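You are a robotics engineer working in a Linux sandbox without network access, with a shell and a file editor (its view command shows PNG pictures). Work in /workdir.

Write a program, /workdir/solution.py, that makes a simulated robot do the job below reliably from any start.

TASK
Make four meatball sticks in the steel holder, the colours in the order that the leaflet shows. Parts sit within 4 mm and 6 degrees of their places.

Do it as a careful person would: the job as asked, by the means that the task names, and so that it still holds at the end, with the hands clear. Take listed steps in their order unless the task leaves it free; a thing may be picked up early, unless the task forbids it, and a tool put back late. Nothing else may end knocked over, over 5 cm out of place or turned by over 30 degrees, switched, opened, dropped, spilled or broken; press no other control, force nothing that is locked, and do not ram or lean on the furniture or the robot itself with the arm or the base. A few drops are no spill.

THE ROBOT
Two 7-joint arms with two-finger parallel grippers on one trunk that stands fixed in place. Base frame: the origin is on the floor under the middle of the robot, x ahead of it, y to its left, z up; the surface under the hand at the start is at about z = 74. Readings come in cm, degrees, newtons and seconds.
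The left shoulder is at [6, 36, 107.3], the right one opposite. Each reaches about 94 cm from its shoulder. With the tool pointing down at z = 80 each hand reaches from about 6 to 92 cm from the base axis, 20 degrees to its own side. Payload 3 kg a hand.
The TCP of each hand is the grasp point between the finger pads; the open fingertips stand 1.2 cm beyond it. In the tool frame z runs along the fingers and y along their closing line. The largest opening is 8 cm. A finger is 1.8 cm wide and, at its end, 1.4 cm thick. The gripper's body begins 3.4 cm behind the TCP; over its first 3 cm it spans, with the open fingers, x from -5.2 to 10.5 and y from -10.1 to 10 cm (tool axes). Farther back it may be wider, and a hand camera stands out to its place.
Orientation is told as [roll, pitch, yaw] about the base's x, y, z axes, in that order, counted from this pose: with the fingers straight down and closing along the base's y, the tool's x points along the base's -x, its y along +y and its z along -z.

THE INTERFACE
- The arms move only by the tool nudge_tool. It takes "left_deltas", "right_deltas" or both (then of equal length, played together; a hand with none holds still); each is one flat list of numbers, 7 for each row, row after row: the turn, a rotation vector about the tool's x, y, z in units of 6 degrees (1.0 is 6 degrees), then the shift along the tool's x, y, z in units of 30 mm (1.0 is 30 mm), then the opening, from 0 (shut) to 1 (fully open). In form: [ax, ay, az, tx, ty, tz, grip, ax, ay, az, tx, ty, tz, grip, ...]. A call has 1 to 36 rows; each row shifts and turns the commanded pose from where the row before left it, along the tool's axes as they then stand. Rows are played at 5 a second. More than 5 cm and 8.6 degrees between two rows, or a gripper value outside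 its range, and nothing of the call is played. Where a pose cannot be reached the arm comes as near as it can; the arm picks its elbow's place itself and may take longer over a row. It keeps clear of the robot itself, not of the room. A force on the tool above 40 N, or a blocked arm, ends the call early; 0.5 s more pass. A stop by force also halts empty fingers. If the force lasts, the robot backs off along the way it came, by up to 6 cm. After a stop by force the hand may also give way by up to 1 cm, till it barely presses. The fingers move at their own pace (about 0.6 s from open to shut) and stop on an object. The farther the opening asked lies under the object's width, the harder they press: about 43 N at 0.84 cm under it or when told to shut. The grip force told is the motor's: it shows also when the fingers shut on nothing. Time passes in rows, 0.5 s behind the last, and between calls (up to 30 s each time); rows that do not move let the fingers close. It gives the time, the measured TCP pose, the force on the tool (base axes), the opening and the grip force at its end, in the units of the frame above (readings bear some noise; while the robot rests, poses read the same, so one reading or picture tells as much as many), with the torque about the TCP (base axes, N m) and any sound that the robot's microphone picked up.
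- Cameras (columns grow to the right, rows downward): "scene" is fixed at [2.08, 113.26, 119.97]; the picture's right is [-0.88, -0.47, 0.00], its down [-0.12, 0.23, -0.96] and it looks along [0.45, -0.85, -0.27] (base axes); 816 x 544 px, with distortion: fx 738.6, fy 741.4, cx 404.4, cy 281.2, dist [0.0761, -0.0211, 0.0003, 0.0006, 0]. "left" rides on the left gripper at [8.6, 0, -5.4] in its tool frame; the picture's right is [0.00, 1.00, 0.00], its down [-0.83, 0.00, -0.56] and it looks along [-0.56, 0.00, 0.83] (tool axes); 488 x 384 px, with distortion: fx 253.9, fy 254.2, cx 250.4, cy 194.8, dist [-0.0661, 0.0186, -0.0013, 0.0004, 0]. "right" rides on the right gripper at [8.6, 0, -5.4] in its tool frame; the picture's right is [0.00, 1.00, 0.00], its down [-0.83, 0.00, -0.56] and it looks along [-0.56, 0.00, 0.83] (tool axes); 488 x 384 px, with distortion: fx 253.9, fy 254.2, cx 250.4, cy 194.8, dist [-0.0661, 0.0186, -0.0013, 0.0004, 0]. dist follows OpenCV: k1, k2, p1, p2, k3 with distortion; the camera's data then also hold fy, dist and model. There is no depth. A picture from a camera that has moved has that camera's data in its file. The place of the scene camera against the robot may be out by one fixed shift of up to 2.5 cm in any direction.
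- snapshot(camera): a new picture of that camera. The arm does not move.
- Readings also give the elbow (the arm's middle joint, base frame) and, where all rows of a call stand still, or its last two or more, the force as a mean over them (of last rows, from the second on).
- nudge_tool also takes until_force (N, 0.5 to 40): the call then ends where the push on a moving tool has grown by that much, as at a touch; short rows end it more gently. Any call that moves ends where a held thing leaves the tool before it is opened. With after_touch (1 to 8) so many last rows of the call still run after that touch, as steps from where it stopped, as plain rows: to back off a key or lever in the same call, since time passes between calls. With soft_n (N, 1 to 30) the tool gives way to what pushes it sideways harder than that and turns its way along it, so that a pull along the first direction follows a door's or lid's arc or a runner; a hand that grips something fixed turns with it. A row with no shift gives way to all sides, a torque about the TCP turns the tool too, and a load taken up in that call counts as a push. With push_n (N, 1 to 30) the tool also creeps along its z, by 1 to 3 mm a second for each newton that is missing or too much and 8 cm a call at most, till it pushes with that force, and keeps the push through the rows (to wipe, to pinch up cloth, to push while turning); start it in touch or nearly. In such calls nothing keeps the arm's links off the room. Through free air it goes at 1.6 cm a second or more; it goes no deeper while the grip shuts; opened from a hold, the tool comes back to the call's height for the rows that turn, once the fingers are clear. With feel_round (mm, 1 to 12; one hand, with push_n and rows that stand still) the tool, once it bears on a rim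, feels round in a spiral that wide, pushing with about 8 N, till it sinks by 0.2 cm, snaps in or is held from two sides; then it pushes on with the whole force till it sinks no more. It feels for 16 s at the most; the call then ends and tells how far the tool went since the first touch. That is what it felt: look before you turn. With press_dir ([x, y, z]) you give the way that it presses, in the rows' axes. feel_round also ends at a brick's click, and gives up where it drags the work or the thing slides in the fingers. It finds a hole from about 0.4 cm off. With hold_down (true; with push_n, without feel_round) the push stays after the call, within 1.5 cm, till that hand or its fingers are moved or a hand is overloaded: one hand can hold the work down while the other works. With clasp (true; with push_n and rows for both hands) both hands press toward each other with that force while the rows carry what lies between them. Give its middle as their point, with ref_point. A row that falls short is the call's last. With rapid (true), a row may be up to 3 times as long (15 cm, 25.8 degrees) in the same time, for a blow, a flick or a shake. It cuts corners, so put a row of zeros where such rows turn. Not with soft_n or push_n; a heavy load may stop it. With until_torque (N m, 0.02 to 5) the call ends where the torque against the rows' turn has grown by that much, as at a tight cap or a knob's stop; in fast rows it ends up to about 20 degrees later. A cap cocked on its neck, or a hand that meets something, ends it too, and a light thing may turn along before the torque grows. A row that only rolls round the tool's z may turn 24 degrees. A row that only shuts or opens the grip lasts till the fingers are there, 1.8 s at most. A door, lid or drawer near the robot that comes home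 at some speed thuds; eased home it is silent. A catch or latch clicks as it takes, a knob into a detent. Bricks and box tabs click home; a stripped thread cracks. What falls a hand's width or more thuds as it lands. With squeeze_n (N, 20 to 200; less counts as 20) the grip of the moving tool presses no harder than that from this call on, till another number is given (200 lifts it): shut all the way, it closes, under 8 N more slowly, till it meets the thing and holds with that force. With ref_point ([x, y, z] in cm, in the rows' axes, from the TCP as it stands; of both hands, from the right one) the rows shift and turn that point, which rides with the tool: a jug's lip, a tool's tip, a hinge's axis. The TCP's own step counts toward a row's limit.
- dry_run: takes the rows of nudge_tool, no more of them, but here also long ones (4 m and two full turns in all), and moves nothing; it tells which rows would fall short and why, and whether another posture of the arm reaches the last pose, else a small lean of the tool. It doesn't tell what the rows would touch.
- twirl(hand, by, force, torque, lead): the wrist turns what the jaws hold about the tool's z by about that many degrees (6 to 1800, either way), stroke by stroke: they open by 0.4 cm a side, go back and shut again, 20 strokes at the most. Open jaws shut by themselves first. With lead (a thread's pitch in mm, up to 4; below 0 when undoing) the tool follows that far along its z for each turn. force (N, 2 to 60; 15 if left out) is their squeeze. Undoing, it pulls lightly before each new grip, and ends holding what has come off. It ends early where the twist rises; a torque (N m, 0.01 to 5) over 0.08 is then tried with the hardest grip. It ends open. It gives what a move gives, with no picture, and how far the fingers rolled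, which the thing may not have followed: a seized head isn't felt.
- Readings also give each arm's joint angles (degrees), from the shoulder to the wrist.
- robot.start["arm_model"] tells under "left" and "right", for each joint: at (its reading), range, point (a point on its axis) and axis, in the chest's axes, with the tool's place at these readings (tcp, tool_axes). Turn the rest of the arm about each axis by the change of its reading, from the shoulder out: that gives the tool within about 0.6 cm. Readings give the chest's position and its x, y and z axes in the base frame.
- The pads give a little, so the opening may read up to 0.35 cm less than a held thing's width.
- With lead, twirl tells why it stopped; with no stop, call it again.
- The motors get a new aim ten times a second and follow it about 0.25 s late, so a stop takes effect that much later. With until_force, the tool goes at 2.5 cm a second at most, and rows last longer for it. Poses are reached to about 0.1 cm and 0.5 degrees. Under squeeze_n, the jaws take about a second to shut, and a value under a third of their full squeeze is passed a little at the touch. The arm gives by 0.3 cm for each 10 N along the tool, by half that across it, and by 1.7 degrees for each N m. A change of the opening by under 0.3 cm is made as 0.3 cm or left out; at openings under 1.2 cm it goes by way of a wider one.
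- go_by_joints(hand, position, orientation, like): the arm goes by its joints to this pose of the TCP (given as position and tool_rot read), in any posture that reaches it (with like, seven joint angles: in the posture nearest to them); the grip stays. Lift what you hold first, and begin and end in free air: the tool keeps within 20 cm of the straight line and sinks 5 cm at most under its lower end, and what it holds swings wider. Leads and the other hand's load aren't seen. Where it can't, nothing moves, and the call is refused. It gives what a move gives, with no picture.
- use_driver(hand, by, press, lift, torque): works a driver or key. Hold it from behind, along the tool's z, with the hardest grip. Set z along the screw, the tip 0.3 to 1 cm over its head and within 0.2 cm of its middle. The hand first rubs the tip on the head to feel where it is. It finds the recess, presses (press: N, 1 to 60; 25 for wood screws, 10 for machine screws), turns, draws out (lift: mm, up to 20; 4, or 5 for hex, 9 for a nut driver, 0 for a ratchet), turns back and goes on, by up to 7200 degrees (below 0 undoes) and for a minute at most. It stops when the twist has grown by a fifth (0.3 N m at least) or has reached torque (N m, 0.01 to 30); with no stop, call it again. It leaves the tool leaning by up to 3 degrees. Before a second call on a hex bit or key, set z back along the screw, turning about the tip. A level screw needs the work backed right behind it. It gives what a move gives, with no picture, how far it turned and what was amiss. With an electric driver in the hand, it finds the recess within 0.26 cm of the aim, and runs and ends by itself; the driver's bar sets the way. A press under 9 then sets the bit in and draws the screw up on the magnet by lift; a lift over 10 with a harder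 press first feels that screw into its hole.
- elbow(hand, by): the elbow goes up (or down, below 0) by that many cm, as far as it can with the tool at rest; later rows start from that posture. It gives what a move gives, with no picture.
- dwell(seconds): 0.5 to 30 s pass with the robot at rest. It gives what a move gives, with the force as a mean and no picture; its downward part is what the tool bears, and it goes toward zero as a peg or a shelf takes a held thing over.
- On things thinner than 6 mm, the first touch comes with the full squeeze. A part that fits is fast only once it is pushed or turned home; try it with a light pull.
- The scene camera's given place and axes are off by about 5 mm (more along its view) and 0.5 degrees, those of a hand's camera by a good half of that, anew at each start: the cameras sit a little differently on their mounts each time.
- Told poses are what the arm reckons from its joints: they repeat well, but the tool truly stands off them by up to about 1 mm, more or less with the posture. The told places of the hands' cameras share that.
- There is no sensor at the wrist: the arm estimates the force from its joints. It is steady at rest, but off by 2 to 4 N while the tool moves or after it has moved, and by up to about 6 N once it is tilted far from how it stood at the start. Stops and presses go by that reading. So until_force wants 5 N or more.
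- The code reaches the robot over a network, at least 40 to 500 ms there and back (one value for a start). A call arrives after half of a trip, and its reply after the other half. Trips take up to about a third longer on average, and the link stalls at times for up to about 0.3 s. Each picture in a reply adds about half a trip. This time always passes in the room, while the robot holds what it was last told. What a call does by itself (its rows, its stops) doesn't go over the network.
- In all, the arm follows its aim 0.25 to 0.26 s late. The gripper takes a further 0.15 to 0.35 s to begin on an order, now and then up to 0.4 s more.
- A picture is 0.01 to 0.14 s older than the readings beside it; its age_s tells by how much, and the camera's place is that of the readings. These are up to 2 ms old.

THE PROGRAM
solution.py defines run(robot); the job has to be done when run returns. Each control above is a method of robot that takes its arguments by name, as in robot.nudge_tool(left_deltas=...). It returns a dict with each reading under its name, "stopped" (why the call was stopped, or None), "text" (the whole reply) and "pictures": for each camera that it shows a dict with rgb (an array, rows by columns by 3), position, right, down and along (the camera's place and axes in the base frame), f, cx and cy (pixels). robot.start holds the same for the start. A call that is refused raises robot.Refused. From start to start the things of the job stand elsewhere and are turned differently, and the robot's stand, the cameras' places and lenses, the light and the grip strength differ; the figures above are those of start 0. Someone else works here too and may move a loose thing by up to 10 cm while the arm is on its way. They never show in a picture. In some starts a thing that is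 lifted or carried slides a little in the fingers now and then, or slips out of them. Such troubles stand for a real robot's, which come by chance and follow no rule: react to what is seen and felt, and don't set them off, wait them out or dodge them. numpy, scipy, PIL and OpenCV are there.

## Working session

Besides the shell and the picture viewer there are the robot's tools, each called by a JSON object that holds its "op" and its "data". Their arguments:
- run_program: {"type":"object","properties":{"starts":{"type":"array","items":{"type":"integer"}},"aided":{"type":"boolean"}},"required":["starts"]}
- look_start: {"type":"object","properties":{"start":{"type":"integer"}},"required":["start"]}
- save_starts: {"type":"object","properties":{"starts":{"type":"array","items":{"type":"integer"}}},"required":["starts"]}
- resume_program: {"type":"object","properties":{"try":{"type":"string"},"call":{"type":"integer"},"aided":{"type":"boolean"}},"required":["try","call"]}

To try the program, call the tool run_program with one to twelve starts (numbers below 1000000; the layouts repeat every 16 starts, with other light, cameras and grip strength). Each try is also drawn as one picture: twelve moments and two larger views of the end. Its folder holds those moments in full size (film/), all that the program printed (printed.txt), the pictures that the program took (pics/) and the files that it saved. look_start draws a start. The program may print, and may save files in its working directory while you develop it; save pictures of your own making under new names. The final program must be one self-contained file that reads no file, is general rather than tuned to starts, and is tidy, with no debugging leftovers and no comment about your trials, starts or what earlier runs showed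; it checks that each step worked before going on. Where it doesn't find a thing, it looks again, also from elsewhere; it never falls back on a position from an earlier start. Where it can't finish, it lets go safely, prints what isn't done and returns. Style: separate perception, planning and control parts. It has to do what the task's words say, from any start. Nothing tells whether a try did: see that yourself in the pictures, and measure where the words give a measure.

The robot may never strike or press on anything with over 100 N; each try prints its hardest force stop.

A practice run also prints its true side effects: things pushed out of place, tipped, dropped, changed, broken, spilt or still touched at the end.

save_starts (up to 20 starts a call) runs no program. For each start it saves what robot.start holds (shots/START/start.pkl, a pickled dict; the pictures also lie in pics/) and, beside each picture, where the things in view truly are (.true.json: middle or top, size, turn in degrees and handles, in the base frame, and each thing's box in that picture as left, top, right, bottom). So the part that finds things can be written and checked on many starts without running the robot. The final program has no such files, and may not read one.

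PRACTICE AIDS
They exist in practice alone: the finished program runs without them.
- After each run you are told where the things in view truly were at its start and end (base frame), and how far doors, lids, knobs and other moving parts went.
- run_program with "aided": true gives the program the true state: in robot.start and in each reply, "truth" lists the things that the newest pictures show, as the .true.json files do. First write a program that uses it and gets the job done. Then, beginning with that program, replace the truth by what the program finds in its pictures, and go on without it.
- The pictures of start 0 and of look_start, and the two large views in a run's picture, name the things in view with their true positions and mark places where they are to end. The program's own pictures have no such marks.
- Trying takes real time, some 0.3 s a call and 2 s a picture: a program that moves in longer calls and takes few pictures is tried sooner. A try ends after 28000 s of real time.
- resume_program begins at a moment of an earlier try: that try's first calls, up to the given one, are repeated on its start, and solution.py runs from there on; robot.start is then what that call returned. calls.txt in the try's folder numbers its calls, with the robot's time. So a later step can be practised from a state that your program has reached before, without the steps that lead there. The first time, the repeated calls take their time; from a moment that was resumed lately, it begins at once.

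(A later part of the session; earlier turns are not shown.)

```bash
cd /workdir && cat src/k_job.py
```

```text
# ======================================================================================
# The job
# ======================================================================================

OTHER_PLACES = np.array([[0, 0, 0], [-4, 5, 1], [-2, -5, 3], [-7, 0, -1], [1, 9, 0]], float)
SIGN = {"left": 1, "right": -1}


class Unfinished(Exception):
    """The job cannot be taken further."""


class Job:
    def __init__(self, robot):
        self.robot = robot
        self.arms = {side: Arm(robot, side) for side in SHOULDER}
        self.arm = None             # the one at work; the other is parked
        self.scene = self.order = None
        self.holders = {}           # the holder as each hand's camera places it
        self.searches = 0
        self.given_up = dict.fromkeys((PRAWN, FISH, BLACK, STICK), 0)      # parts that the last search did not find

    # ---- getting about ---------------------------------------------------------------

    def use(self, side):
        if self.arm is not self.arms[side]:
            self.park()
            self.arm = self.arms[side]
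        return self.arm

    def park(self):
        if self.arm is not None:
            self.travel(PARK[self.arm.side])
            self.arm = None

    def ways_to(self, goal, opening=None):
        arm = self.arm
        boxes = hand_boxes(max(arm.width, opening or 0), arm.held)
        return routes(self.scene, arm.side, arm.pose, goal, boxes) if self.scene else [[goal]]

    def travel(self, goal, opening=None):
        """Take the working hand to a pose by a way that is clear and in reach."""
        arm = self.arm
        for second_try in (False, True):
            way = next((way for way in self.ways_to(goal, opening)[:4] if arm.can_go(way)), None)
            if way is not None:
                return arm.move(*way, opening=opening)
            exits = self.ways_to(np.r_[PARK[arm.side][:3] + 6 * UP, arm.pose[3:]])
            if second_try or not exits:
                break
            arm.unwind(*exits[0])
        if self.scene:
            self.scene.mishaps.append(shifted(goal, -HOVER * UP))
        raise Setback(f"the {arm.side} hand has no way to {goal[:3].round()}")

    def look_from(self, side, origin, offset, pitch, shift):
        """A picture from a place given for the left hand, or from its mirror image for the right."""
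        self.use(side)
        pose = make_pose(origin + (offset + shift) * [1, SIGN[side], 1], 0, pitch)
        self.travel(within_reach(side, pose), MAX_OPENING)
        return self.arm.look()

    def sides(self):
        return sorted(self.arms, key=lambda side: self.arms[side] is not self.arm)

    # ---- finding things --------------------------------------------------------------

    def seek(self, what, find):
        """Look for something, from another place each time, until it is found."""
        for shift in OTHER_PLACES:
            try:
                found = find(shift)
            except Setback as setback:
                print(setback)
                continue
            if found is not None:
                return found
        raise Unfinished(f"{what} was not found")

    def overview(self, side, middle, shift):
        spots = [([-15.5, 24, 30], 25), ([1.5, 27, 26], 10), ([5, 34, 22], -10), ([-11.5, 4, 28], 20)]
        return [self.look_from(side, middle, np.array(offset), pitch, shift) for offset, pitch in spots]

    def holder_views(self, side, holder, shift):
        return [self.look_from(side, holder.origin, np.array([3, y, 22]), 5, shift) for y in (7, -2)]

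    def get_bearings(self):
        """Calibrate the cameras, find the tray, the holder and the parts, and read the leaflet."""
        pictures = self.robot.start["pictures"]
        views = [View(pictures["scene"])] + [View(pictures[side], arm.width) for side, arm in self.arms.items()]
        for arm in self.arms.values():
            arm.move(PARK[arm.side])
        rough = find_tray(views, TABLE_Z)
        middle = np.r_[rough.origin[:2] if rough else [65, 0], TABLE_Z]
        views = []

        def tray_and_holder(shift):
            for side in self.sides():
                fresh = self.overview(side, middle, shift)
                error, miss = calibrate_mount(fresh)
                if miss > 0.04:
                    return None
                self.arm.mount_error = error
                for view in fresh:
                    view.remount(error)
                views.extend(fresh)
            tray = find_tray(views, TABLE_Z)
            holder = tray and find_holder(views, tray, TABLE_Z)
            return holder and (tray, holder)

        tray, holder = self.seek("the holder", tray_and_holder)
        close_views, readings = [], []
        for side in self.sides():
            def sockets(shift):
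                pair = self.holder_views(side, holder, shift)
                close_views.extend(pair)
                return fit_holder(pair, holder)

            self.holders[side] = self.seek("the sockets", sockets)
            readings.append(self.seek("the leaflet's drawing", lambda shift: self.read(side, tray, holder, shift)))
        holder = Frame(np.mean([h.origin for h in self.holders.values()], axis=0),
                       np.mean([h.yaw for h in self.holders.values()]), PLATE_HALF)
        self.order = readings[0][0]
        if readings[1][0] != self.order:
            raise Unfinished("the leaflet reads differently in two pictures")
        self.scene = Scene(tray, holder, locate_leaflet([r[1:] for r in readings], holder.origin[2]))
        self.scene.note_sticks(standing_sticks(close_views, tray, self.scene.table_z))
        self.scene.stands = [stick.foot for stick in self.scene.sticks]
        for view in views + close_views:
            self.scene.note_balls(view)

    def read(self, side, tray, holder, shift):
        """The order of colours, the camera's place, and its rays to the drawing; or None."""
        foot = np.array([tray.origin[0] + tray.half[1] + 4.5, holder.origin[1], holder.origin[2]])
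        view = self.look_from(side, foot, np.array([-8.5, 7, 24]), -25, shift * [1, 0.7, 1])
        reading = read_leaflet(view, foot)
        return reading and (reading[0], view.origin, reading[1])

    def search(self, enough):
        """Look the table over anew, from other places than last time, until enough is known."""
        scene = self.scene
        self.searches += 1
        shift = OTHER_PLACES[self.searches % len(OTHER_PLACES)]
        views = []
        for side in self.sides():
            fresh = self.overview(side, np.r_[scene.tray.origin[:2], scene.table_z], shift)
            for view in fresh:
                scene.note_balls(view)
            if scene.sticks_missing:
                close = self.holder_views(side, scene.holder, shift)
                views += fresh + close
                scene.note_sticks(standing_sticks(close, scene.tray, scene.table_z))
                scene.note_sticks(fallen_sticks(views, scene.table_z))
            if enough():
                return

    # ---- sticks ----------------------------------------------------------------------

    def measure_stick(self, stick, point, pose, **options):
        """A standing stick, fitted to two pictures taken beside a point of it; None if it isn't there."""
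        views = []
        for look in sorted(stereo_poses(point, pose), key=lambda p: np.linalg.norm(p[:3] - self.arm.pose[:3])):
            if views:
                self.arm.move(look)
            else:
                self.travel(look, None if self.arm.held else STICK_OPENING)
            views.append(self.arm.look())
        fitted, shown = fit_stick(views, stick, **options)
        there = shown.min() > 0.4 and np.linalg.norm([fitted.foot - stick.foot, fitted.tip - stick.tip]) < 2.2
        return (fitted if there else None), views[-1]

    def seat_stick(self, index):
        """Put a stick into a socket, or else do what has to come first: find one, or lay one ready."""
        scene = self.scene
        if scene.sticks_missing > self.given_up[STICK] or not scene.sticks:
            self.search(lambda: not scene.sticks_missing)
            self.given_up[STICK] = scene.sticks_missing
        plans = [self.examine_fallen(stick, index) for stick in list(scene.sticks) if stick.fallen]
        plan = cheapest([*plans, plan_standing_stick(scene, index, self.arm and self.arm.side)])
        if plan is None:
            raise Setback("no stick is known that a hand can take")
        if plan.part.fallen:
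            self.take_fallen(plan)
        else:
            self.take_standing(plan)
        if plan.place is None:
            self.lay_stick_down()
            return
        try:
            self.insert_stick(index, plan.place[5])
        except Slip as slip:
            print(slip)
        self.check_seat(index)

    def take_standing(self, plan):
        arm = self.use(plan.side)
        stick, _ = self.measure_stick(plan.part, plan.part.at(STICK_GRIP), plan.pick)
        if stick is None:
            self.scene.sticks.remove(plan.part)
            raise Setback("a stick is not where it was")
        pick = pose_holding(stick.at(STICK_GRIP), np.zeros(3), plan.pick[5], plan.pick[4])
        arm.settle(shifted(pick, 3.2 * UP))
        self.grasp(pick, 2 * STICK_RADIUS)
        arm.held = in_hand(arm.pose, stick)
        arm.move(shifted(arm.pose, 2.5 * stick.axis), shifted(arm.pose, 2.5 * stick.axis + 3.3 * UP))
        self.scene.sticks.remove(plan.part)

    def examine_fallen(self, stick, index):
        """Look closely at a fallen stick; gives the plan for taking it, if there is one."""
        scene, views = self.scene, []
        looks = plan_fallen_looks(scene, stick)
        if looks is None:
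            return None
        for pose in looks[1]:
            self.use(looks[0])
            self.travel(pose, MAX_OPENING)
            views.append(self.arm.look())
            scene.note_balls(views[-1])
        measured, point_known = measure_fallen(views, stick)
        if measured is None:
            scene.sticks.remove(stick)
            raise Setback("a fallen stick is not where it was")
        stick.foot, stick.tip = measured.foot, measured.tip
        return plan_fallen_stick(scene, stick, index if point_known else None)

    def take_fallen(self, plan):
        arm = self.use(plan.side)
        self.travel(shifted(plan.pick, HOVER * UP), PINCH_OPENING)
        arm.settle(shifted(plan.pick, 1.5 * UP))
        self.grasp(shifted(plan.pick, -1.0 * UP), 2 * STICK_RADIUS, ground=1.0)
        self.scene.sticks.remove(plan.part)
        arm.held = in_hand(arm.pose, plan.part)
        arm.move(shifted(arm.pose, HOVER * UP))

    def grasp(self, pick, width, ground=0.0):
        """Come down to a pose, or to a touch within so much of it, and shut the fingers on a part of this width."""
        arm, above, opening = self.arm, self.arm.pose, self.arm.order
        if arm.feel_way(pick, force=7.0, step=0.3 if ground else 0.45) or arm.pose[2] < pick[2] + ground:
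            arm.shut()
            if max(width - 0.65, 0.15) < arm.width < width + 0.15:
                return
            arm.open(opening)
        self.scene.mishaps.append(pick)
        arm.move(shifted(above, 2 * UP))
        raise Setback("the fingers did not get hold of a part")

    def lay_stick_down(self):
        arm, held = self.arm, self.arm.held
        pose = plan_lay_down(self.scene, arm.side, held)
        if pose is None:
            raise Setback("there is no free place for a stick")
        self.travel(shifted(pose, HOVER * UP))
        arm.move(shifted(pose, 1.0 * UP))
        if not arm.feel_way(pose, force=5.0, step=0.3):
            arm.move(shifted(arm.pose, 0.25 * UP))
        ends = [np.r_[arm.from_tool(end)[:2], self.scene.table_z + STICK_RADIUS] for end in (held.foot, held.tip)]
        if abs(axes_of(arm.pose)[2] @ held.axis) < 0.3:
            self.scene.sticks.append(Stick(*ends))
        arm.open(STICK_OPENING)
        arm.move(shifted(arm.pose, HOVER * UP))

    def insert_stick(self, index, yaw):
        """Put the held stick into a socket, down to the bottom, and let go of it."""
        arm = self.arm
        mouth = socket_place(self.holders[arm.side], index, SOCKET_TOP)

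        def with_foot_at(point):
            return pose_holding(point, arm.held.foot, yaw, upright_pitch(arm.held))

        self.travel(with_foot_at(mouth + 1.0 * UP))
        for aside in (0, 0, 0.35, -0.35, 0.7, -0.7):
            for _ in range(3):
                before, arm.held = arm.held, held_stick(arm.look(), arm.held)
                arm.settle(with_foot_at(mouth + 0.8 * UP + aside * heading(yaw)))
                if np.linalg.norm(arm.held.foot - before.foot) < 0.25:
                    break
            arm.feel_way(shifted(arm.pose, -4.6 * UP), force=6.0, step=0.3)
            height = arm.from_tool(arm.held.foot)[2] - mouth[2]
            if height < -2.0:
                arm.open(STICK_OPENING)
                arm.move(shifted(arm.pose, -5 * axes_of(arm.pose)[:, 2]))
                return
            if height > -0.1:
                arm.held = Stick(arm.held.at(-height), arm.held.at(STICK_LENGTH - height))
            arm.move(with_foot_at(mouth + 1.0 * UP))
        raise Setback("a stick did not go into its socket")

    def check_seat(self, index):
        """See that a stick stands in a socket, and no higher than it should."""
        scene, side = self.scene, self.arm.side
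        bottom = socket_place(self.holders[side], index, BORE_BOTTOM)
        upright = Stick(bottom, bottom + STICK_LENGTH * UP)
        scene.seated[index] = upright
        for _, pose in socket_poses(scene, side, index, (0, -10, -20))[:5:4]:
            stick, view = self.measure_stick(upright, upright.tip, pose, foot_doubt=0.15)
            if stick is not None:
                break
        else:
            del scene.seated[index]
            raise Setback("a stick does not stand in its socket")
        stations = np.arange(STICK_LENGTH - 2.5, STICK_LENGTH + 4.5, 0.04)
        raised = stations[bamboo_end(view, stick.at(stations), stick.axis)[0]] - STICK_LENGTH
        if raised > 0.6:
            del scene.seated[index]
            scene.sticks.append(Stick(stick.at(raised), stick.at(raised + STICK_LENGTH)))
            raise Setback("a stick is not home in its socket")
        scene.seated[index] = stick

    # ---- balls -----------------------------------------------------------------------

    def missing(self, colour):
        """How many more balls of a colour are needed than are known."""
        needed = sum(wanted[len(stack):].count(colour) for wanted, stack in zip(self.order, self.scene.stacks))
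        return needed - sum(ball.colour == colour and ball.trust > 1.2 for ball in self.scene.balls)

    def add_ball(self, index):
        """Thread the next ball on a stick, or else do what has to come first: find, turn or pass one."""
        scene = self.scene
        layer = len(scene.stacks[index])
        colour = self.order[index][layer]
        plan = plan_ball(scene, self.order, index, self.arm and self.arm.side)
        if plan is None or self.missing(colour) > self.given_up[colour]:
            self.search(lambda: self.missing(colour) <= 0)
            self.given_up[colour] = max(self.missing(colour), 0)
            return
        self.examine(plan)
        if plan.part.colour != colour:
            return
        if plan.part.axis is None or tilt_of(plan.part.axis) > UPRIGHT:
            self.stand_up(plan)
            return
        self.take_ball(plan, UP)
        if plan.place is None:
            self.set_ball_down()
            return
        try:
            self.thread_ball(index, plan.place)
        except Slip as slip:
            print(slip)
        if not self.stack_reaches(index, layer):
            raise Setback(f"a {colour} is not on its stick")
        scene.stacks[index].append(colour)

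    def examine(self, plan):
        """Look at a ball from over its planned grip, for its place, its colour and its hole."""
        arm, ball = self.use(plan.side), plan.part
        self.travel(shifted(plan.pick, HOVER * UP), BALL_OPENING)
        view = arm.look()
        if ball not in self.scene.note_balls(view):
            self.scene.mishaps.append(plan.pick)
            raise Setback(f"a {ball.colour} is not where it was")
        axis = hole_axis(view, ball.centre)
        ball.axis = ball.axis if axis is None else axis

    def take_ball(self, plan, axis):
        """Lift the ball just examined, whose hole is taken to run along this axis."""
        arm, scene, ball = self.arm, self.scene, plan.part
        pitch, yaw = plan.pick[4:]
        pick = pose_holding(ball.centre, BALL_GRIP, yaw, pitch)
        if not ranked_poses(scene, arm.side, ball.centre, BALL_GRIP, [yaw], [pitch], BALL_OPENING, [ball]):
            raise Setback(f"there is no room to take a {ball.colour} as planned")
        arm.settle(shifted(pick, 2.6 * UP))
        ball.axis = None
        self.grasp(pick, 2 * BALL_RADIUS)
        scene.balls.remove(ball)
        arm.held = Ball(arm.to_tool(ball.centre) * [1, 0, 1], ball.colour, axis=axis @ axes_of(arm.pose))
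        arm.move(shifted(arm.pose, HOVER * UP))

    def stand_up(self, plan):
        """Find the hole of a lying ball by looking round it, then turn the ball and set it down."""
        scene, ball, yaws = self.scene, plan.part, [plan.pick[5]]
        looks = ranked_poses(scene, plan.side, ball.centre, BALL_GRIP, YAWS, (0, -10), BALL_OPENING, [ball])
        for _, pose in looks:
            if ball.axis is None and all(abs((pose[5] - yaw + 180) % 360 - 180) > 55 for yaw in yaws):
                yaws.append(pose[5])
                self.examine(Plan(0, ball, plan.side, pose))
        if ball.axis is not None:
            plan = plan_turn(scene, ball) or plan
        self.examine(plan)
        self.take_ball(plan, UP if ball.axis is None else ball.axis)
        self.set_ball_down()

    def set_ball_down(self):
        arm, ball = self.arm, self.arm.held
        pose = plan_set_down(self.scene, arm.side, ball)
        if pose is None:
            raise Setback("there is no free place for a ball")
        self.travel(shifted(pose, HOVER * UP))
        arm.settle(shifted(pose, 1.5 * UP))
        arm.feel_way(shifted(pose, -0.05 * UP), force=5.0, step=0.3)
        self.scene.balls.append(Ball(np.r_[arm.from_tool(ball.centre)[:2], self.scene.table_z + BALL_HALF], ball.colour))
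        arm.open(BALL_OPENING)
        arm.move(shifted(arm.pose, HOVER * UP))

    def thread_ball(self, index, place):
        """Pass the held ball over a stick's tip and let it slide down."""
        arm, scene, holder = self.arm, self.scene, self.holders[self.arm.side]
        layer, bottom = len(scene.stacks[index]), socket_place(holder, index, BORE_BOTTOM)
        upright = Stick(bottom, bottom + STICK_LENGTH * UP)
        bare = layer_height(layer) - BALL_HALF - BORE_BOTTOM + 0.8
        for turn in (0, 0, 15, -15):
            pitch, yaw = place[4], place[5] + turn
            stick, view = self.measure_stick(upright, upright.tip, make_pose(place[:3], yaw, pitch),
                                             span=(bare, 13.2), foot_doubt=0.15)
            ball = held_ball(view, arm.held)
            if stick is None or ball is None:
                continue
            scene.seated[index], arm.held = stick, ball
            if tilt_left(ball.axis, pitch) > UPRIGHT:
                raise Setback(f"a {ball.colour} has turned in the fingers")
            mouth = ball.centre + BALL_HALF * ball.axis * np.sign(ball.axis[2])
            over = pose_holding(stick.tip + 0.6 * UP, mouth, yaw, pitch)
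            arm.settle(shifted(over, 0.8 * UP))
            entered = pose_holding(stick.tip - 0.6 * UP, ball.centre, yaw, pitch)
            centred = pose_holding(np.r_[bottom[:2], stick.tip[2] - 0.6], ball.centre, yaw, pitch)
            through = arm.feel_way(shifted(over, -1.2 * UP), entered, lowest_pose(scene, centred), force=7.0)
            if through or arm.pose[2] < entered[2] - 1.0:
                arm.open(4.0)
                arm.move(shifted(arm.pose, 6.5 * UP))
                return
            arm.move(shifted(arm.pose, (over[2] + 1.0 - arm.pose[2]) * UP))
        raise Setback(f"a {arm.held.colour} did not go onto its stick")

    def stack_reaches(self, index, layer):
        """Whether a stick bears a ball in this layer, as seen from one place or another."""
        place = socket_place(self.holders[self.arm.side], index, layer_height(layer))
        for shift in OTHER_PLACES[:3]:
            self.travel(make_pose(np.r_[place[:2] + [-7, 0], self.scene.table_z + 20] + shift, 0, -10))
            if ball_shown_at(self.arm.look(), place):
                return True
        return False

    # ---- the whole -------------------------------------------------------------------

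    def persist(self, step, index, done):
        """Repeat a step until it is done, within reason."""
        for _ in range(12):
            try:
                step(index)
            except Setback as setback:
                print(setback)
                self.let_go()
            if done():
                return

    def let_go(self):
        """Put down whatever the working hand holds: on a free place, or else right where it is."""
        arm = self.arm
        for last_try in (False, False, False, True):
            try:
                if arm is None or not arm.held:
                    return
                if last_try:
                    above = arm.pose
                    arm.feel_way(np.r_[above[:2], self.scene.table_z + 2.0, above[3:]], force=5.0)
                    arm.move(shifted(arm.pose, 0.25 * UP))
                    arm.open(BALL_OPENING)
                    arm.move(above)
                elif isinstance(arm.held, Ball):
                    self.set_ball_down()
                else:
                    self.lay_stick_down()
            except Setback as setback:
                print(setback)

    def build(self):
        scene = self.scene
        for index in range(STICKS):
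            self.persist(self.seat_stick, index, lambda: index in scene.seated)
        for layer in range(LAYERS):
            ready = [index for index in scene.seated if len(scene.stacks[index]) == layer]
            for index in sorted(ready, reverse=self.arm is self.arms["right"]):
                self.persist(self.add_ball, index, lambda: len(scene.stacks[index]) > layer)

    def shortfalls(self):
        """What is not done, in words; sockets count from the red end."""
        if self.scene is None:
            return ["no stick is made"]
        lacking = [[STICK] * (index not in self.scene.seated) + wanted[len(self.scene.stacks[index]):]
                   for index, wanted in enumerate(self.order)]
        return [f"socket {index + 1} lacks: {', '.join(parts)}" for index, parts in enumerate(lacking) if parts]


def run(robot):
    job = Job(robot)
    for steps in ([job.get_bearings, job.build], [job.let_go, job.park]):
        try:
            for step in steps:
                step()
        except (Unfinished, Setback, robot.Refused) as reason:
            print(reason)
    shortfalls = job.shortfalls()
    print("Not done: " + "; ".join(shortfalls) if shortfalls else "Done: four meatball sticks stand in the holder.")
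```

```bash
cd /workdir && cat src/a_head.py src/b_view.py src/e_ball.py src/h_scene.py
```

```text
"""Make four meatball sticks in the steel holder, in the leaflet's order of colours.

Parts: geometry, perception, planning, control, and the job that ties them together.
Lengths are in cm and angles in degrees. A pose is [x, y, z, roll, pitch, yaw] in the base frame.
"""
import itertools
from dataclasses import dataclass, field

import cv2
import numpy as np
from scipy import ndimage
from scipy.optimize import least_squares, minimize
from scipy.spatial.transform import Rotation

# ======================================================================================
# Geometry: sizes of the parts and of the robot, and small helpers
# ======================================================================================

TABLE_Z = 74.0                      # nominal; the true level is measured from the holder
TRAY_FLOOR, TRAY_RIM = 0.9, 1.3     # heights over the table, as are the next four
PLATE_TOP, SOCKET_TOP, BORE_TOP, BORE_BOTTOM = 2.2, 5.3, 4.9, 2.3
PLATE_HALF = np.array([13.0, 3.0])
SOCKET_PITCH, SOCKET_RADIUS = 6.5, 1.0
STICK_LENGTH, STICK_RADIUS, POINT_LENGTH = 14.0, 0.2, 1.2
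BALL_RADIUS, BALL_HALF = 1.4, 1.2
STICKS, LAYERS = 4, 3
LEAFLET_LEAN, LEAFLET_HALF = np.radians(30), 21.0
SHELF_HEIGHT = 39.5
MAX_OPENING, SQUEEZE = 8.0, 20.0
PRAWN, FISH, BLACK, STICK = "prawn ball", "fish ball", "black meatball", "stick"

UP = np.array([0.0, 0.0, 1.0])
TOOL_DOWN = np.diag([-1.0, 1.0, -1.0])
CAMERA_PLACE = np.array([8.62, 0.0, -5.43])
CAMERA_AXES = Rotation.from_euler("zy", [90.0, -34.26], degrees=True).as_matrix()
SHOULDER = {"left": np.array([6.0, 36.0, 107.3]), "right": np.array([6.0, -36.0, 107.3])}


def unit(v):
    v = np.asarray(v, float)
    return v / np.linalg.norm(v, axis=-1, keepdims=True)


def heading(degrees):
    """The level unit vector at this angle from the base's x."""
    return np.array([np.cos(np.radians(degrees)), np.sin(np.radians(degrees)), 0.0])


def bearing(v):
    return np.degrees(np.arctan2(v[1], v[0]))


def angle_between(a, b):
    return np.degrees(np.arccos(np.clip(np.dot(unit(a), unit(b)), -1, 1)))


def across(v):
    """Two unit vectors square to v (or to each row of v) and to each other."""
    first = unit(np.cross(v, [0.31, 0.95, 0.02]))
    return first, np.cross(unit(v), first)


def axes_of(pose):
    """The tool's axes, as columns, at this pose."""
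    return Rotation.from_euler("xyz", pose[3:], degrees=True).as_matrix() @ TOOL_DOWN


def make_pose(place, yaw=0.0, pitch=0.0):
    return np.array([*place, 0.0, pitch, yaw], float)


def shifted(pose, shift):
    return np.r_[pose[:3] + shift, pose[3:]]


def box_corners(low, high):
    return np.array(list(itertools.product(*zip(low, high))), float)


# ======================================================================================
# Perception
# ======================================================================================

class View:
    """One picture with its camera model; for a hand's camera also the tool's pose."""

    def __init__(self, picture, opening=None, mount_error=np.zeros(6)):
        self.picture, self.opening = picture, opening
        self.rgb = picture["rgb"].astype(np.float32)
        self.smooth = blur(self.rgb, 0.8)
        red, green, blue = np.moveaxis(np.log(self.smooth + 12), 2, 0)
        self.lightness = np.maximum(red, green)
        self.warmth, self.redness = red - blue, red - green
        self.matrix = np.array([[picture["f"], 0, picture["cx"]],
                                [0, picture.get("fy", picture["f"]), picture["cy"]], [0, 0, 1.0]])
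        self.dist = np.asarray(picture.get("dist", np.zeros(5)), float)
        self.told_origin = np.asarray(picture["position"], float)
        self.told_axes = np.array([picture["right"], picture["down"], picture["along"]], float).T
        self.tool_axes = self.told_axes @ CAMERA_AXES.T
        self.tcp = self.told_origin - self.tool_axes @ CAMERA_PLACE
        self.remount(mount_error)
        self.free = self._free_of_fingers()

    def remount(self, error):
        """Correct the told camera by a shift (tool axes) and a turn (camera axes, degrees)."""
        self.origin = self.told_origin + self.tool_axes @ error[:3]
        self.axes = self.told_axes @ Rotation.from_rotvec(error[3:], degrees=True).as_matrix()

    def from_tool(self, points):
        return self.tcp + np.asarray(points) @ self.tool_axes.T

    def to_tool(self, points):
        return (np.asarray(points) - self.tcp) @ self.tool_axes

    def project(self, points):
        """Pixels of base-frame points; what lies behind or far aside lands outside the picture."""
        q = (np.asarray(points) - self.origin) @ self.axes
        depth = np.maximum(q[..., 2], 1e-3)
        x, y = np.clip(q[..., 0] / depth, -1.7, 1.7), np.clip(q[..., 1] / depth, -1.7, 1.7)
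        k1, k2, p1, p2, k3 = self.dist
        r2 = x * x + y * y
        gain = 1 + r2 * (k1 + r2 * (k2 + r2 * k3))
        u = x * gain + 2 * p1 * x * y + p2 * (r2 + 2 * x * x)
        v = y * gain + p1 * (r2 + 2 * y * y) + 2 * p2 * x * y
        return np.stack([u, v], -1) * np.diag(self.matrix)[:2] + self.matrix[:2, 2]

    def rays(self, pixels):
        pixels = np.asarray(pixels, float)
        flat = cv2.undistortPointsIter(pixels.reshape(-1, 1, 2), self.matrix, self.dist, None, None,
                                       (cv2.TERM_CRITERIA_COUNT, 12, 0))[:, 0]
        return unit(np.c_[flat, np.ones(len(flat))] @ self.axes.T).reshape(*pixels.shape[:-1], 3)

    def on_level(self, pixels, z):
        """Where the pixels' rays meet the level z; rays that don't go down end far away."""
        rays = self.rays(pixels)
        return self.origin + rays * ((z - self.origin[2]) / np.minimum(rays[..., 2:], -0.02))

    def sees(self, pixels):
        """Which pixels lie in the picture and are not hidden by the camera's own fingers."""
        return sample(self.free, pixels) > 0.99

    def _free_of_fingers(self):
        free = np.ones(self.rgb.shape[:2], np.float32)
        if self.opening is not None:
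            half = self.opening / 2
            for side in (-1, 1):
                tip = box_corners([-1.0, half - 0.1, -0.8], [1.0, half + 1.5, 1.3])
                root = box_corners([-1.1, half + 0.6, -3.6], [1.2, half + 2.9, -2.0])
                pixels = self.project(self.from_tool(np.r_[tip, root] * [1, side, 1]))
                cv2.fillConvexPoly(free, cv2.convexHull(np.round(pixels).astype(np.int32)), 0)
        return free


def sample(image, pixels):
    """Bilinear values of an image at an array of pixels; zero outside of it."""
    flat = np.asarray(pixels, np.float32).reshape(-1, 2)
    count = len(flat)
    grid = np.pad(flat, ((0, -count % 512), (0, 0))).reshape(-1, 512, 2)
    values = cv2.remap(image, grid, None, cv2.INTER_LINEAR)
    return values.reshape(-1, *image.shape[2:])[:count].reshape(np.shape(pixels)[:-1] + image.shape[2:])


def blur(image, sigma):
    return cv2.GaussianBlur(image, (0, 0), sigma)


def disc(size):
    return cv2.getStructuringElement(cv2.MORPH_ELLIPSE, (size, size))


def crest(profiles):
    """The highest point of each row, to a fraction of a step, and its value."""
    rows = np.arange(len(profiles))
    at = profiles[:, 1:-1].argmax(1) + 1
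    before, top, after = (profiles[rows, at + k] for k in (-1, 0, 1))
    bend = np.minimum(before - 2 * top + after, -1e-9)
    return at + np.clip((before - after) / (2 * bend), -1, 1), top


def peaks(score, spacing, least):
    """Indices of the local maxima of a map that pass a least value, best first."""
    found = np.argwhere((score == ndimage.maximum_filter(score, spacing)) & (score > least))
    return found[np.argsort(-score[tuple(found.T)])]



# ---- balls ---------------------------------------------------------------------------

@dataclass(eq=False)
class Ball:
    centre: np.ndarray
    colour: str
    trust: float = 3.0
    distance: float = 50.0      # from which the centre was seen
    axis: np.ndarray = None     # of the hole, where that is known


def outline_rays(view, centres, angles, sizes=(1.0,)):
    """Rays (centre, angle, size) that graze balls of these relative sizes at these centres."""
    line = np.atleast_2d(centres) - view.origin
    first, second = across(line)
    ring = (np.cos(angles)[:, None] * first[:, None] + np.sin(angles)[:, None] * second[:, None])
    sine = np.clip(BALL_RADIUS * np.asarray(sizes) / np.linalg.norm(line, axis=1)[:, None], 0, 0.9)
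    return (ring[:, :, None] * sine[:, None, :, None]
            + unit(line)[:, None, None] * np.sqrt(1 - sine ** 2)[:, None, :, None])


def in_plain_sight(view, centre):
    rays = outline_rays(view, centre, np.linspace(0, 2 * np.pi, 12), (0.5, 1.3))
    return view.sees(view.project(view.origin + rays)).all()


def ball_likeness(view, centres):
    """For each centre, the share of a ball's outline that is warmer, or darker, within than without."""
    angles = np.linspace(0, 2 * np.pi, 16, endpoint=False)
    pixels = view.project(view.origin + outline_rays(view, centres, angles, (0.65, 1.3)))
    seen = view.sees(pixels).all(2)
    step = np.diff(sample(np.dstack([view.warmth + view.redness, view.lightness]), pixels), axis=2)[:, :, 0]
    warmer = (np.tanh(-step[..., 0] / 0.09) * seen).sum(1)
    darker = (np.tanh(step[..., 1] / 0.4) * seen).sum(1)
    return np.maximum(warmer, darker) / np.maximum(seen.sum(1), 0.75 * len(angles))


def fit_ball(view, centre, axis=None, doubt=3.0):
    """Fit a ball's outline near a centre. Gives the centre and the share of the outline found."""
    angles, expected = np.linspace(0, 2 * np.pi, 72, endpoint=False), centre
    image = np.dstack([30 * view.lightness, 60 * view.warmth, 90 * view.redness])
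    for reach in (0.3, 0.15, 0.1):
        radius = view.matrix[0, 0] * BALL_RADIUS / np.linalg.norm(centre - view.origin)
        reach = max(reach, 2.0 / radius)
        sizes = np.linspace(1 - reach, 1 + reach, int(4 * reach * radius) + 3)
        rays = outline_rays(view, centre, angles, sizes)[0]
        pixels = view.project(view.origin + rays)
        slope = np.linalg.norm(np.gradient(sample(image, pixels), axis=1), axis=2)
        at, strength = crest(slope)
        use = view.sees(pixels[:, [0, -1]]).all(1)
        if axis is not None:
            use &= np.abs(unit(rays[:, -1] - rays[:, 0]) @ axis) < 0.93
        if use.sum() < 16:
            return centre, 0.0
        edge = unit(rays[:, 0] + (rays[:, -1] - rays[:, 0]) * (at / (len(sizes) - 1))[:, None])[use]
        weight = np.minimum(strength[use] / 1.5, 1)

        def misses(c):
            gap = np.linalg.norm(np.cross(edge, c - view.origin), axis=1) - BALL_RADIUS
            return gap * radius / BALL_RADIUS

        centre = least_squares(lambda c: np.r_[weight * misses(c), (c - expected) / doubt], centre,
                               loss="cauchy", f_scale=0.4 + reach * radius / 8).x
    hits = (np.abs(misses(centre)) < 0.5 + 0.02 * radius) & (strength[use] > 0.5)
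    return centre, hits.sum() / max(use.sum(), 30)


def face_colours(view, centre, sizes):
    """The median colour over rings round a ball's centre; None where they are all hidden."""
    rays = outline_rays(view, centre, np.linspace(0, 2 * np.pi, 24), sizes)
    pixels = view.project(view.origin + rays.reshape(-1, 3))
    seen = view.sees(pixels)
    return np.median(sample(view.rgb, pixels[seen]), axis=0) if seen.any() else None


def ball_colour(view, centre):
    """Which kind a loose ball is; None if it has the colour of none."""
    face, ground = (face_colours(view, centre, sizes) for sizes in ((0.4, 0.6, 0.8), (1.6, 1.9, 2.2)))
    if face is None or ground is None or face[1] > 1.25 * face[0]:
        return None
    if face[0] > 1.25 * face[1] and face[0] > 1.8 * face[2]:
        return PRAWN
    return FISH if face[0] > 0.8 * ground.max() else BLACK


def resting_place(view, centre, tray, table_z):
    """The point of the line of sight to a ball at which it would rest, on the tray or beside it."""
    pixel = view.project(centre)
    on_tray = view.on_level(pixel, table_z + TRAY_FLOOR + BALL_HALF)
    return on_tray if tray.outside(on_tray) < 0 else view.on_level(pixel, table_z + BALL_HALF)


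def spot_balls(view, tray, holder):
    """The loose balls that one picture shows."""
    table_z, (height, width) = holder.origin[2], view.free.shape
    pixels = np.dstack(np.meshgrid(np.arange(0, width, 2.5), np.arange(0, height, 2.5)))
    centres = view.on_level(pixels, table_z + BALL_HALF + TRAY_FLOOR / 2)
    near = np.linalg.norm(centres - view.origin, axis=2) < 58
    score = np.zeros(near.shape)
    if near.any():
        score[near] = ball_likeness(view, centres[near])
    found = []
    for i, j in peaks(blur(score, 0.8), 7, 0.6)[:24]:
        centre, share = fit_ball(view, centres[i, j])
        place = resting_place(view, centre, tray, table_z)
        nearness = np.linalg.norm(centre - view.origin) / np.linalg.norm(place - view.origin)
        trust = share * ball_likeness(view, centre)[0]
        if trust > 0.55 and abs(nearness - 1) < 0.14 and holder.outside(place) > 0.5:
            distance = np.linalg.norm(place - view.origin)
            found.append(Ball(place, ball_colour(view, centre), trust * max(1, 40 / distance), distance))
    kept = []
    for ball in sorted(found, key=lambda b: -b.trust):
        if ball.colour and all(np.linalg.norm(ball.centre - b.centre) > 2.3 for b in kept):
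            kept.append(ball)
    return kept


def hole_axis(view, centre, clarity=0.87):
    """The axis of a ball's hole, found as a mouth darker than its rim; None if none shows this clearly."""
    toward = unit(view.origin - centre)
    facing = np.linspace(0.3, 1, 1200)[:, None]
    turn = np.arange(len(facing))[:, None] * np.pi * (3 - np.sqrt(5))
    first, second = across(toward)
    axes = facing * toward + np.sqrt(1 - facing ** 2) * (np.cos(turn) * first + np.sin(turn) * second)
    first, second = across(axes)
    angles = np.linspace(0, 2 * np.pi, 16, endpoint=False)[:, None]
    ring = np.cos(angles) * first[:, None] + np.sin(angles) * second[:, None]
    pixels = view.project(np.stack([centre + height * axes[:, None] + radius * ring
                                    for radius, height in ((0.3, 1.12), (0.64, BALL_HALF))]))
    glint = int(0.45 * view.matrix[0, 0] / np.linalg.norm(view.origin - centre)) | 1
    matt = cv2.morphologyEx(view.lightness, cv2.MORPH_OPEN, disc(glint))
    darker = np.diff(sample(matt, pixels), axis=0)[0]
    clear = np.tanh(darker / 0.1).mean(1) * (view.sees(pixels).mean((0, 2)) > 0.9)
    if clear.max() < clarity:
        return None
    depth = np.minimum(darker, 1.2).mean(1) * (clear > clear.max() - 0.1)
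    return unit(np.maximum(depth - 0.85 * depth.max(), 0) @ axes)


def tilt_of(axis):
    """The angle of a line to the vertical."""
    return np.degrees(np.arccos(np.clip(np.abs(axis[..., 2]), 0, 1)))


def held_ball(view, ball):
    """The ball in the fingers (tool frame) as it shows now, for it may have slid; None if it doesn't show."""
    expected = view.from_tool(ball.centre)
    centre, share = fit_ball(view, expected, UP)
    if share < 0.5:
        return None
    axis = hole_axis(view, centre, clarity=0.82)
    ray = unit(centre - view.origin)
    seen = (np.eye(3) - np.outer(ray, ray)) / 0.03 ** 2 + np.outer(ray, ray) / 0.3 ** 2
    gripped = view.tool_axes @ np.diag(np.array([0.15, 0.05, 0.3]) ** -2) @ view.tool_axes.T
    centre = np.linalg.solve(seen + gripped, seen @ centre + gripped @ expected)
    turned = axis is not None and abs(axis @ view.tool_axes @ ball.axis) < np.cos(np.radians(10))
    return Ball(view.to_tool(centre), ball.colour, axis=axis @ view.tool_axes if turned else ball.axis)


def ball_shown_at(view, place):
    """Whether a ball shows about at a place on a stick."""
    centre, share = fit_ball(view, place, UP, doubt=0.5)
    aside = np.linalg.norm(np.cross(centre - place, unit(place - view.origin)))
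    return share > 0.6 and aside < 0.65 and np.linalg.norm(centre - place) < 2.5


# ---- what is known of the table --------------------------------------------------------

@dataclass
class Scene:
    tray: Frame
    holder: Frame
    leaflet: Frame                                  # its lower edge
    balls: list = field(default_factory=list)       # loose ones
    sticks: list = field(default_factory=list)      # loose ones
    stands: list = field(default_factory=list)
    seated: dict = field(default_factory=dict)      # socket -> its stick
    stacks: list = field(default_factory=lambda: [[] for _ in range(STICKS)])
    mishaps: list = field(default_factory=list)     # poses from which a look or a grip failed

    @property
    def table_z(self):
        return self.holder.origin[2]

    @property
    def back(self):
        """The x from which on the leaflet and the shelves may stand, behind the tray."""
        return self.tray.origin[0] + self.tray.half[1] + 2.5

    def behind_leaflet(self, view, point):
        """Whether the line of sight to a point passes through the leaflet."""
        x, y, z = self.leaflet.inner(np.linspace(view.origin, point, 40)).T
        return ((np.abs(x) < self.leaflet.half[0]) & (y < -z * np.tan(LEAFLET_LEAN))).any()

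    def ground(self, points):
        return self.table_z + TRAY_FLOOR * (self.tray.outside(points) < 0)

    @property
    def sticks_missing(self):
        return STICKS - len(self.sticks) - len(self.seated)

    def note_sticks(self, seen):
        """Take in those of the sticks seen that are loose and new, as long as some are missing."""
        for stick in seen:
            known = [*self.sticks, *self.seated.values()]
            new = all(np.linalg.norm((stick.at(7) - other.at(7))[:2]) > 2.5 or stick.fallen != other.fallen
                      for other in known)
            if self.sticks_missing > 0 and new and (stick.fallen or self.holder.outside(stick.at(5)) > 0):
                self.sticks.append(stick)

    def note_balls(self, view):
        """Take in what a picture shows of the loose balls; gives those that it shows."""
        shown = []
        for seen in spot_balls(view, self.tray, self.holder):
            if self.behind_leaflet(view, seen.centre):
                continue
            known = min(self.balls, key=lambda b: np.linalg.norm(b.centre - seen.centre), default=None)
            if known is None or np.linalg.norm(known.centre - seen.centre) > 1.8:
                self.balls.append(known := seen)
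            else:
                known.trust = min(known.trust + seen.trust, 3.0)
                if seen.distance < known.distance + 8:
                    known.centre, known.colour, known.distance = seen.centre, seen.colour, seen.distance
            shown.append(known)
        for ball in self.balls:
            distance = np.linalg.norm(ball.centre - view.origin)
            if ball not in shown and distance < 50 and in_plain_sight(view, ball.centre):
                ball.trust -= 3.0 if distance < 20 else 0.5
        self.balls = [ball for ball in self.balls if ball.trust > 0]
        return shown
```

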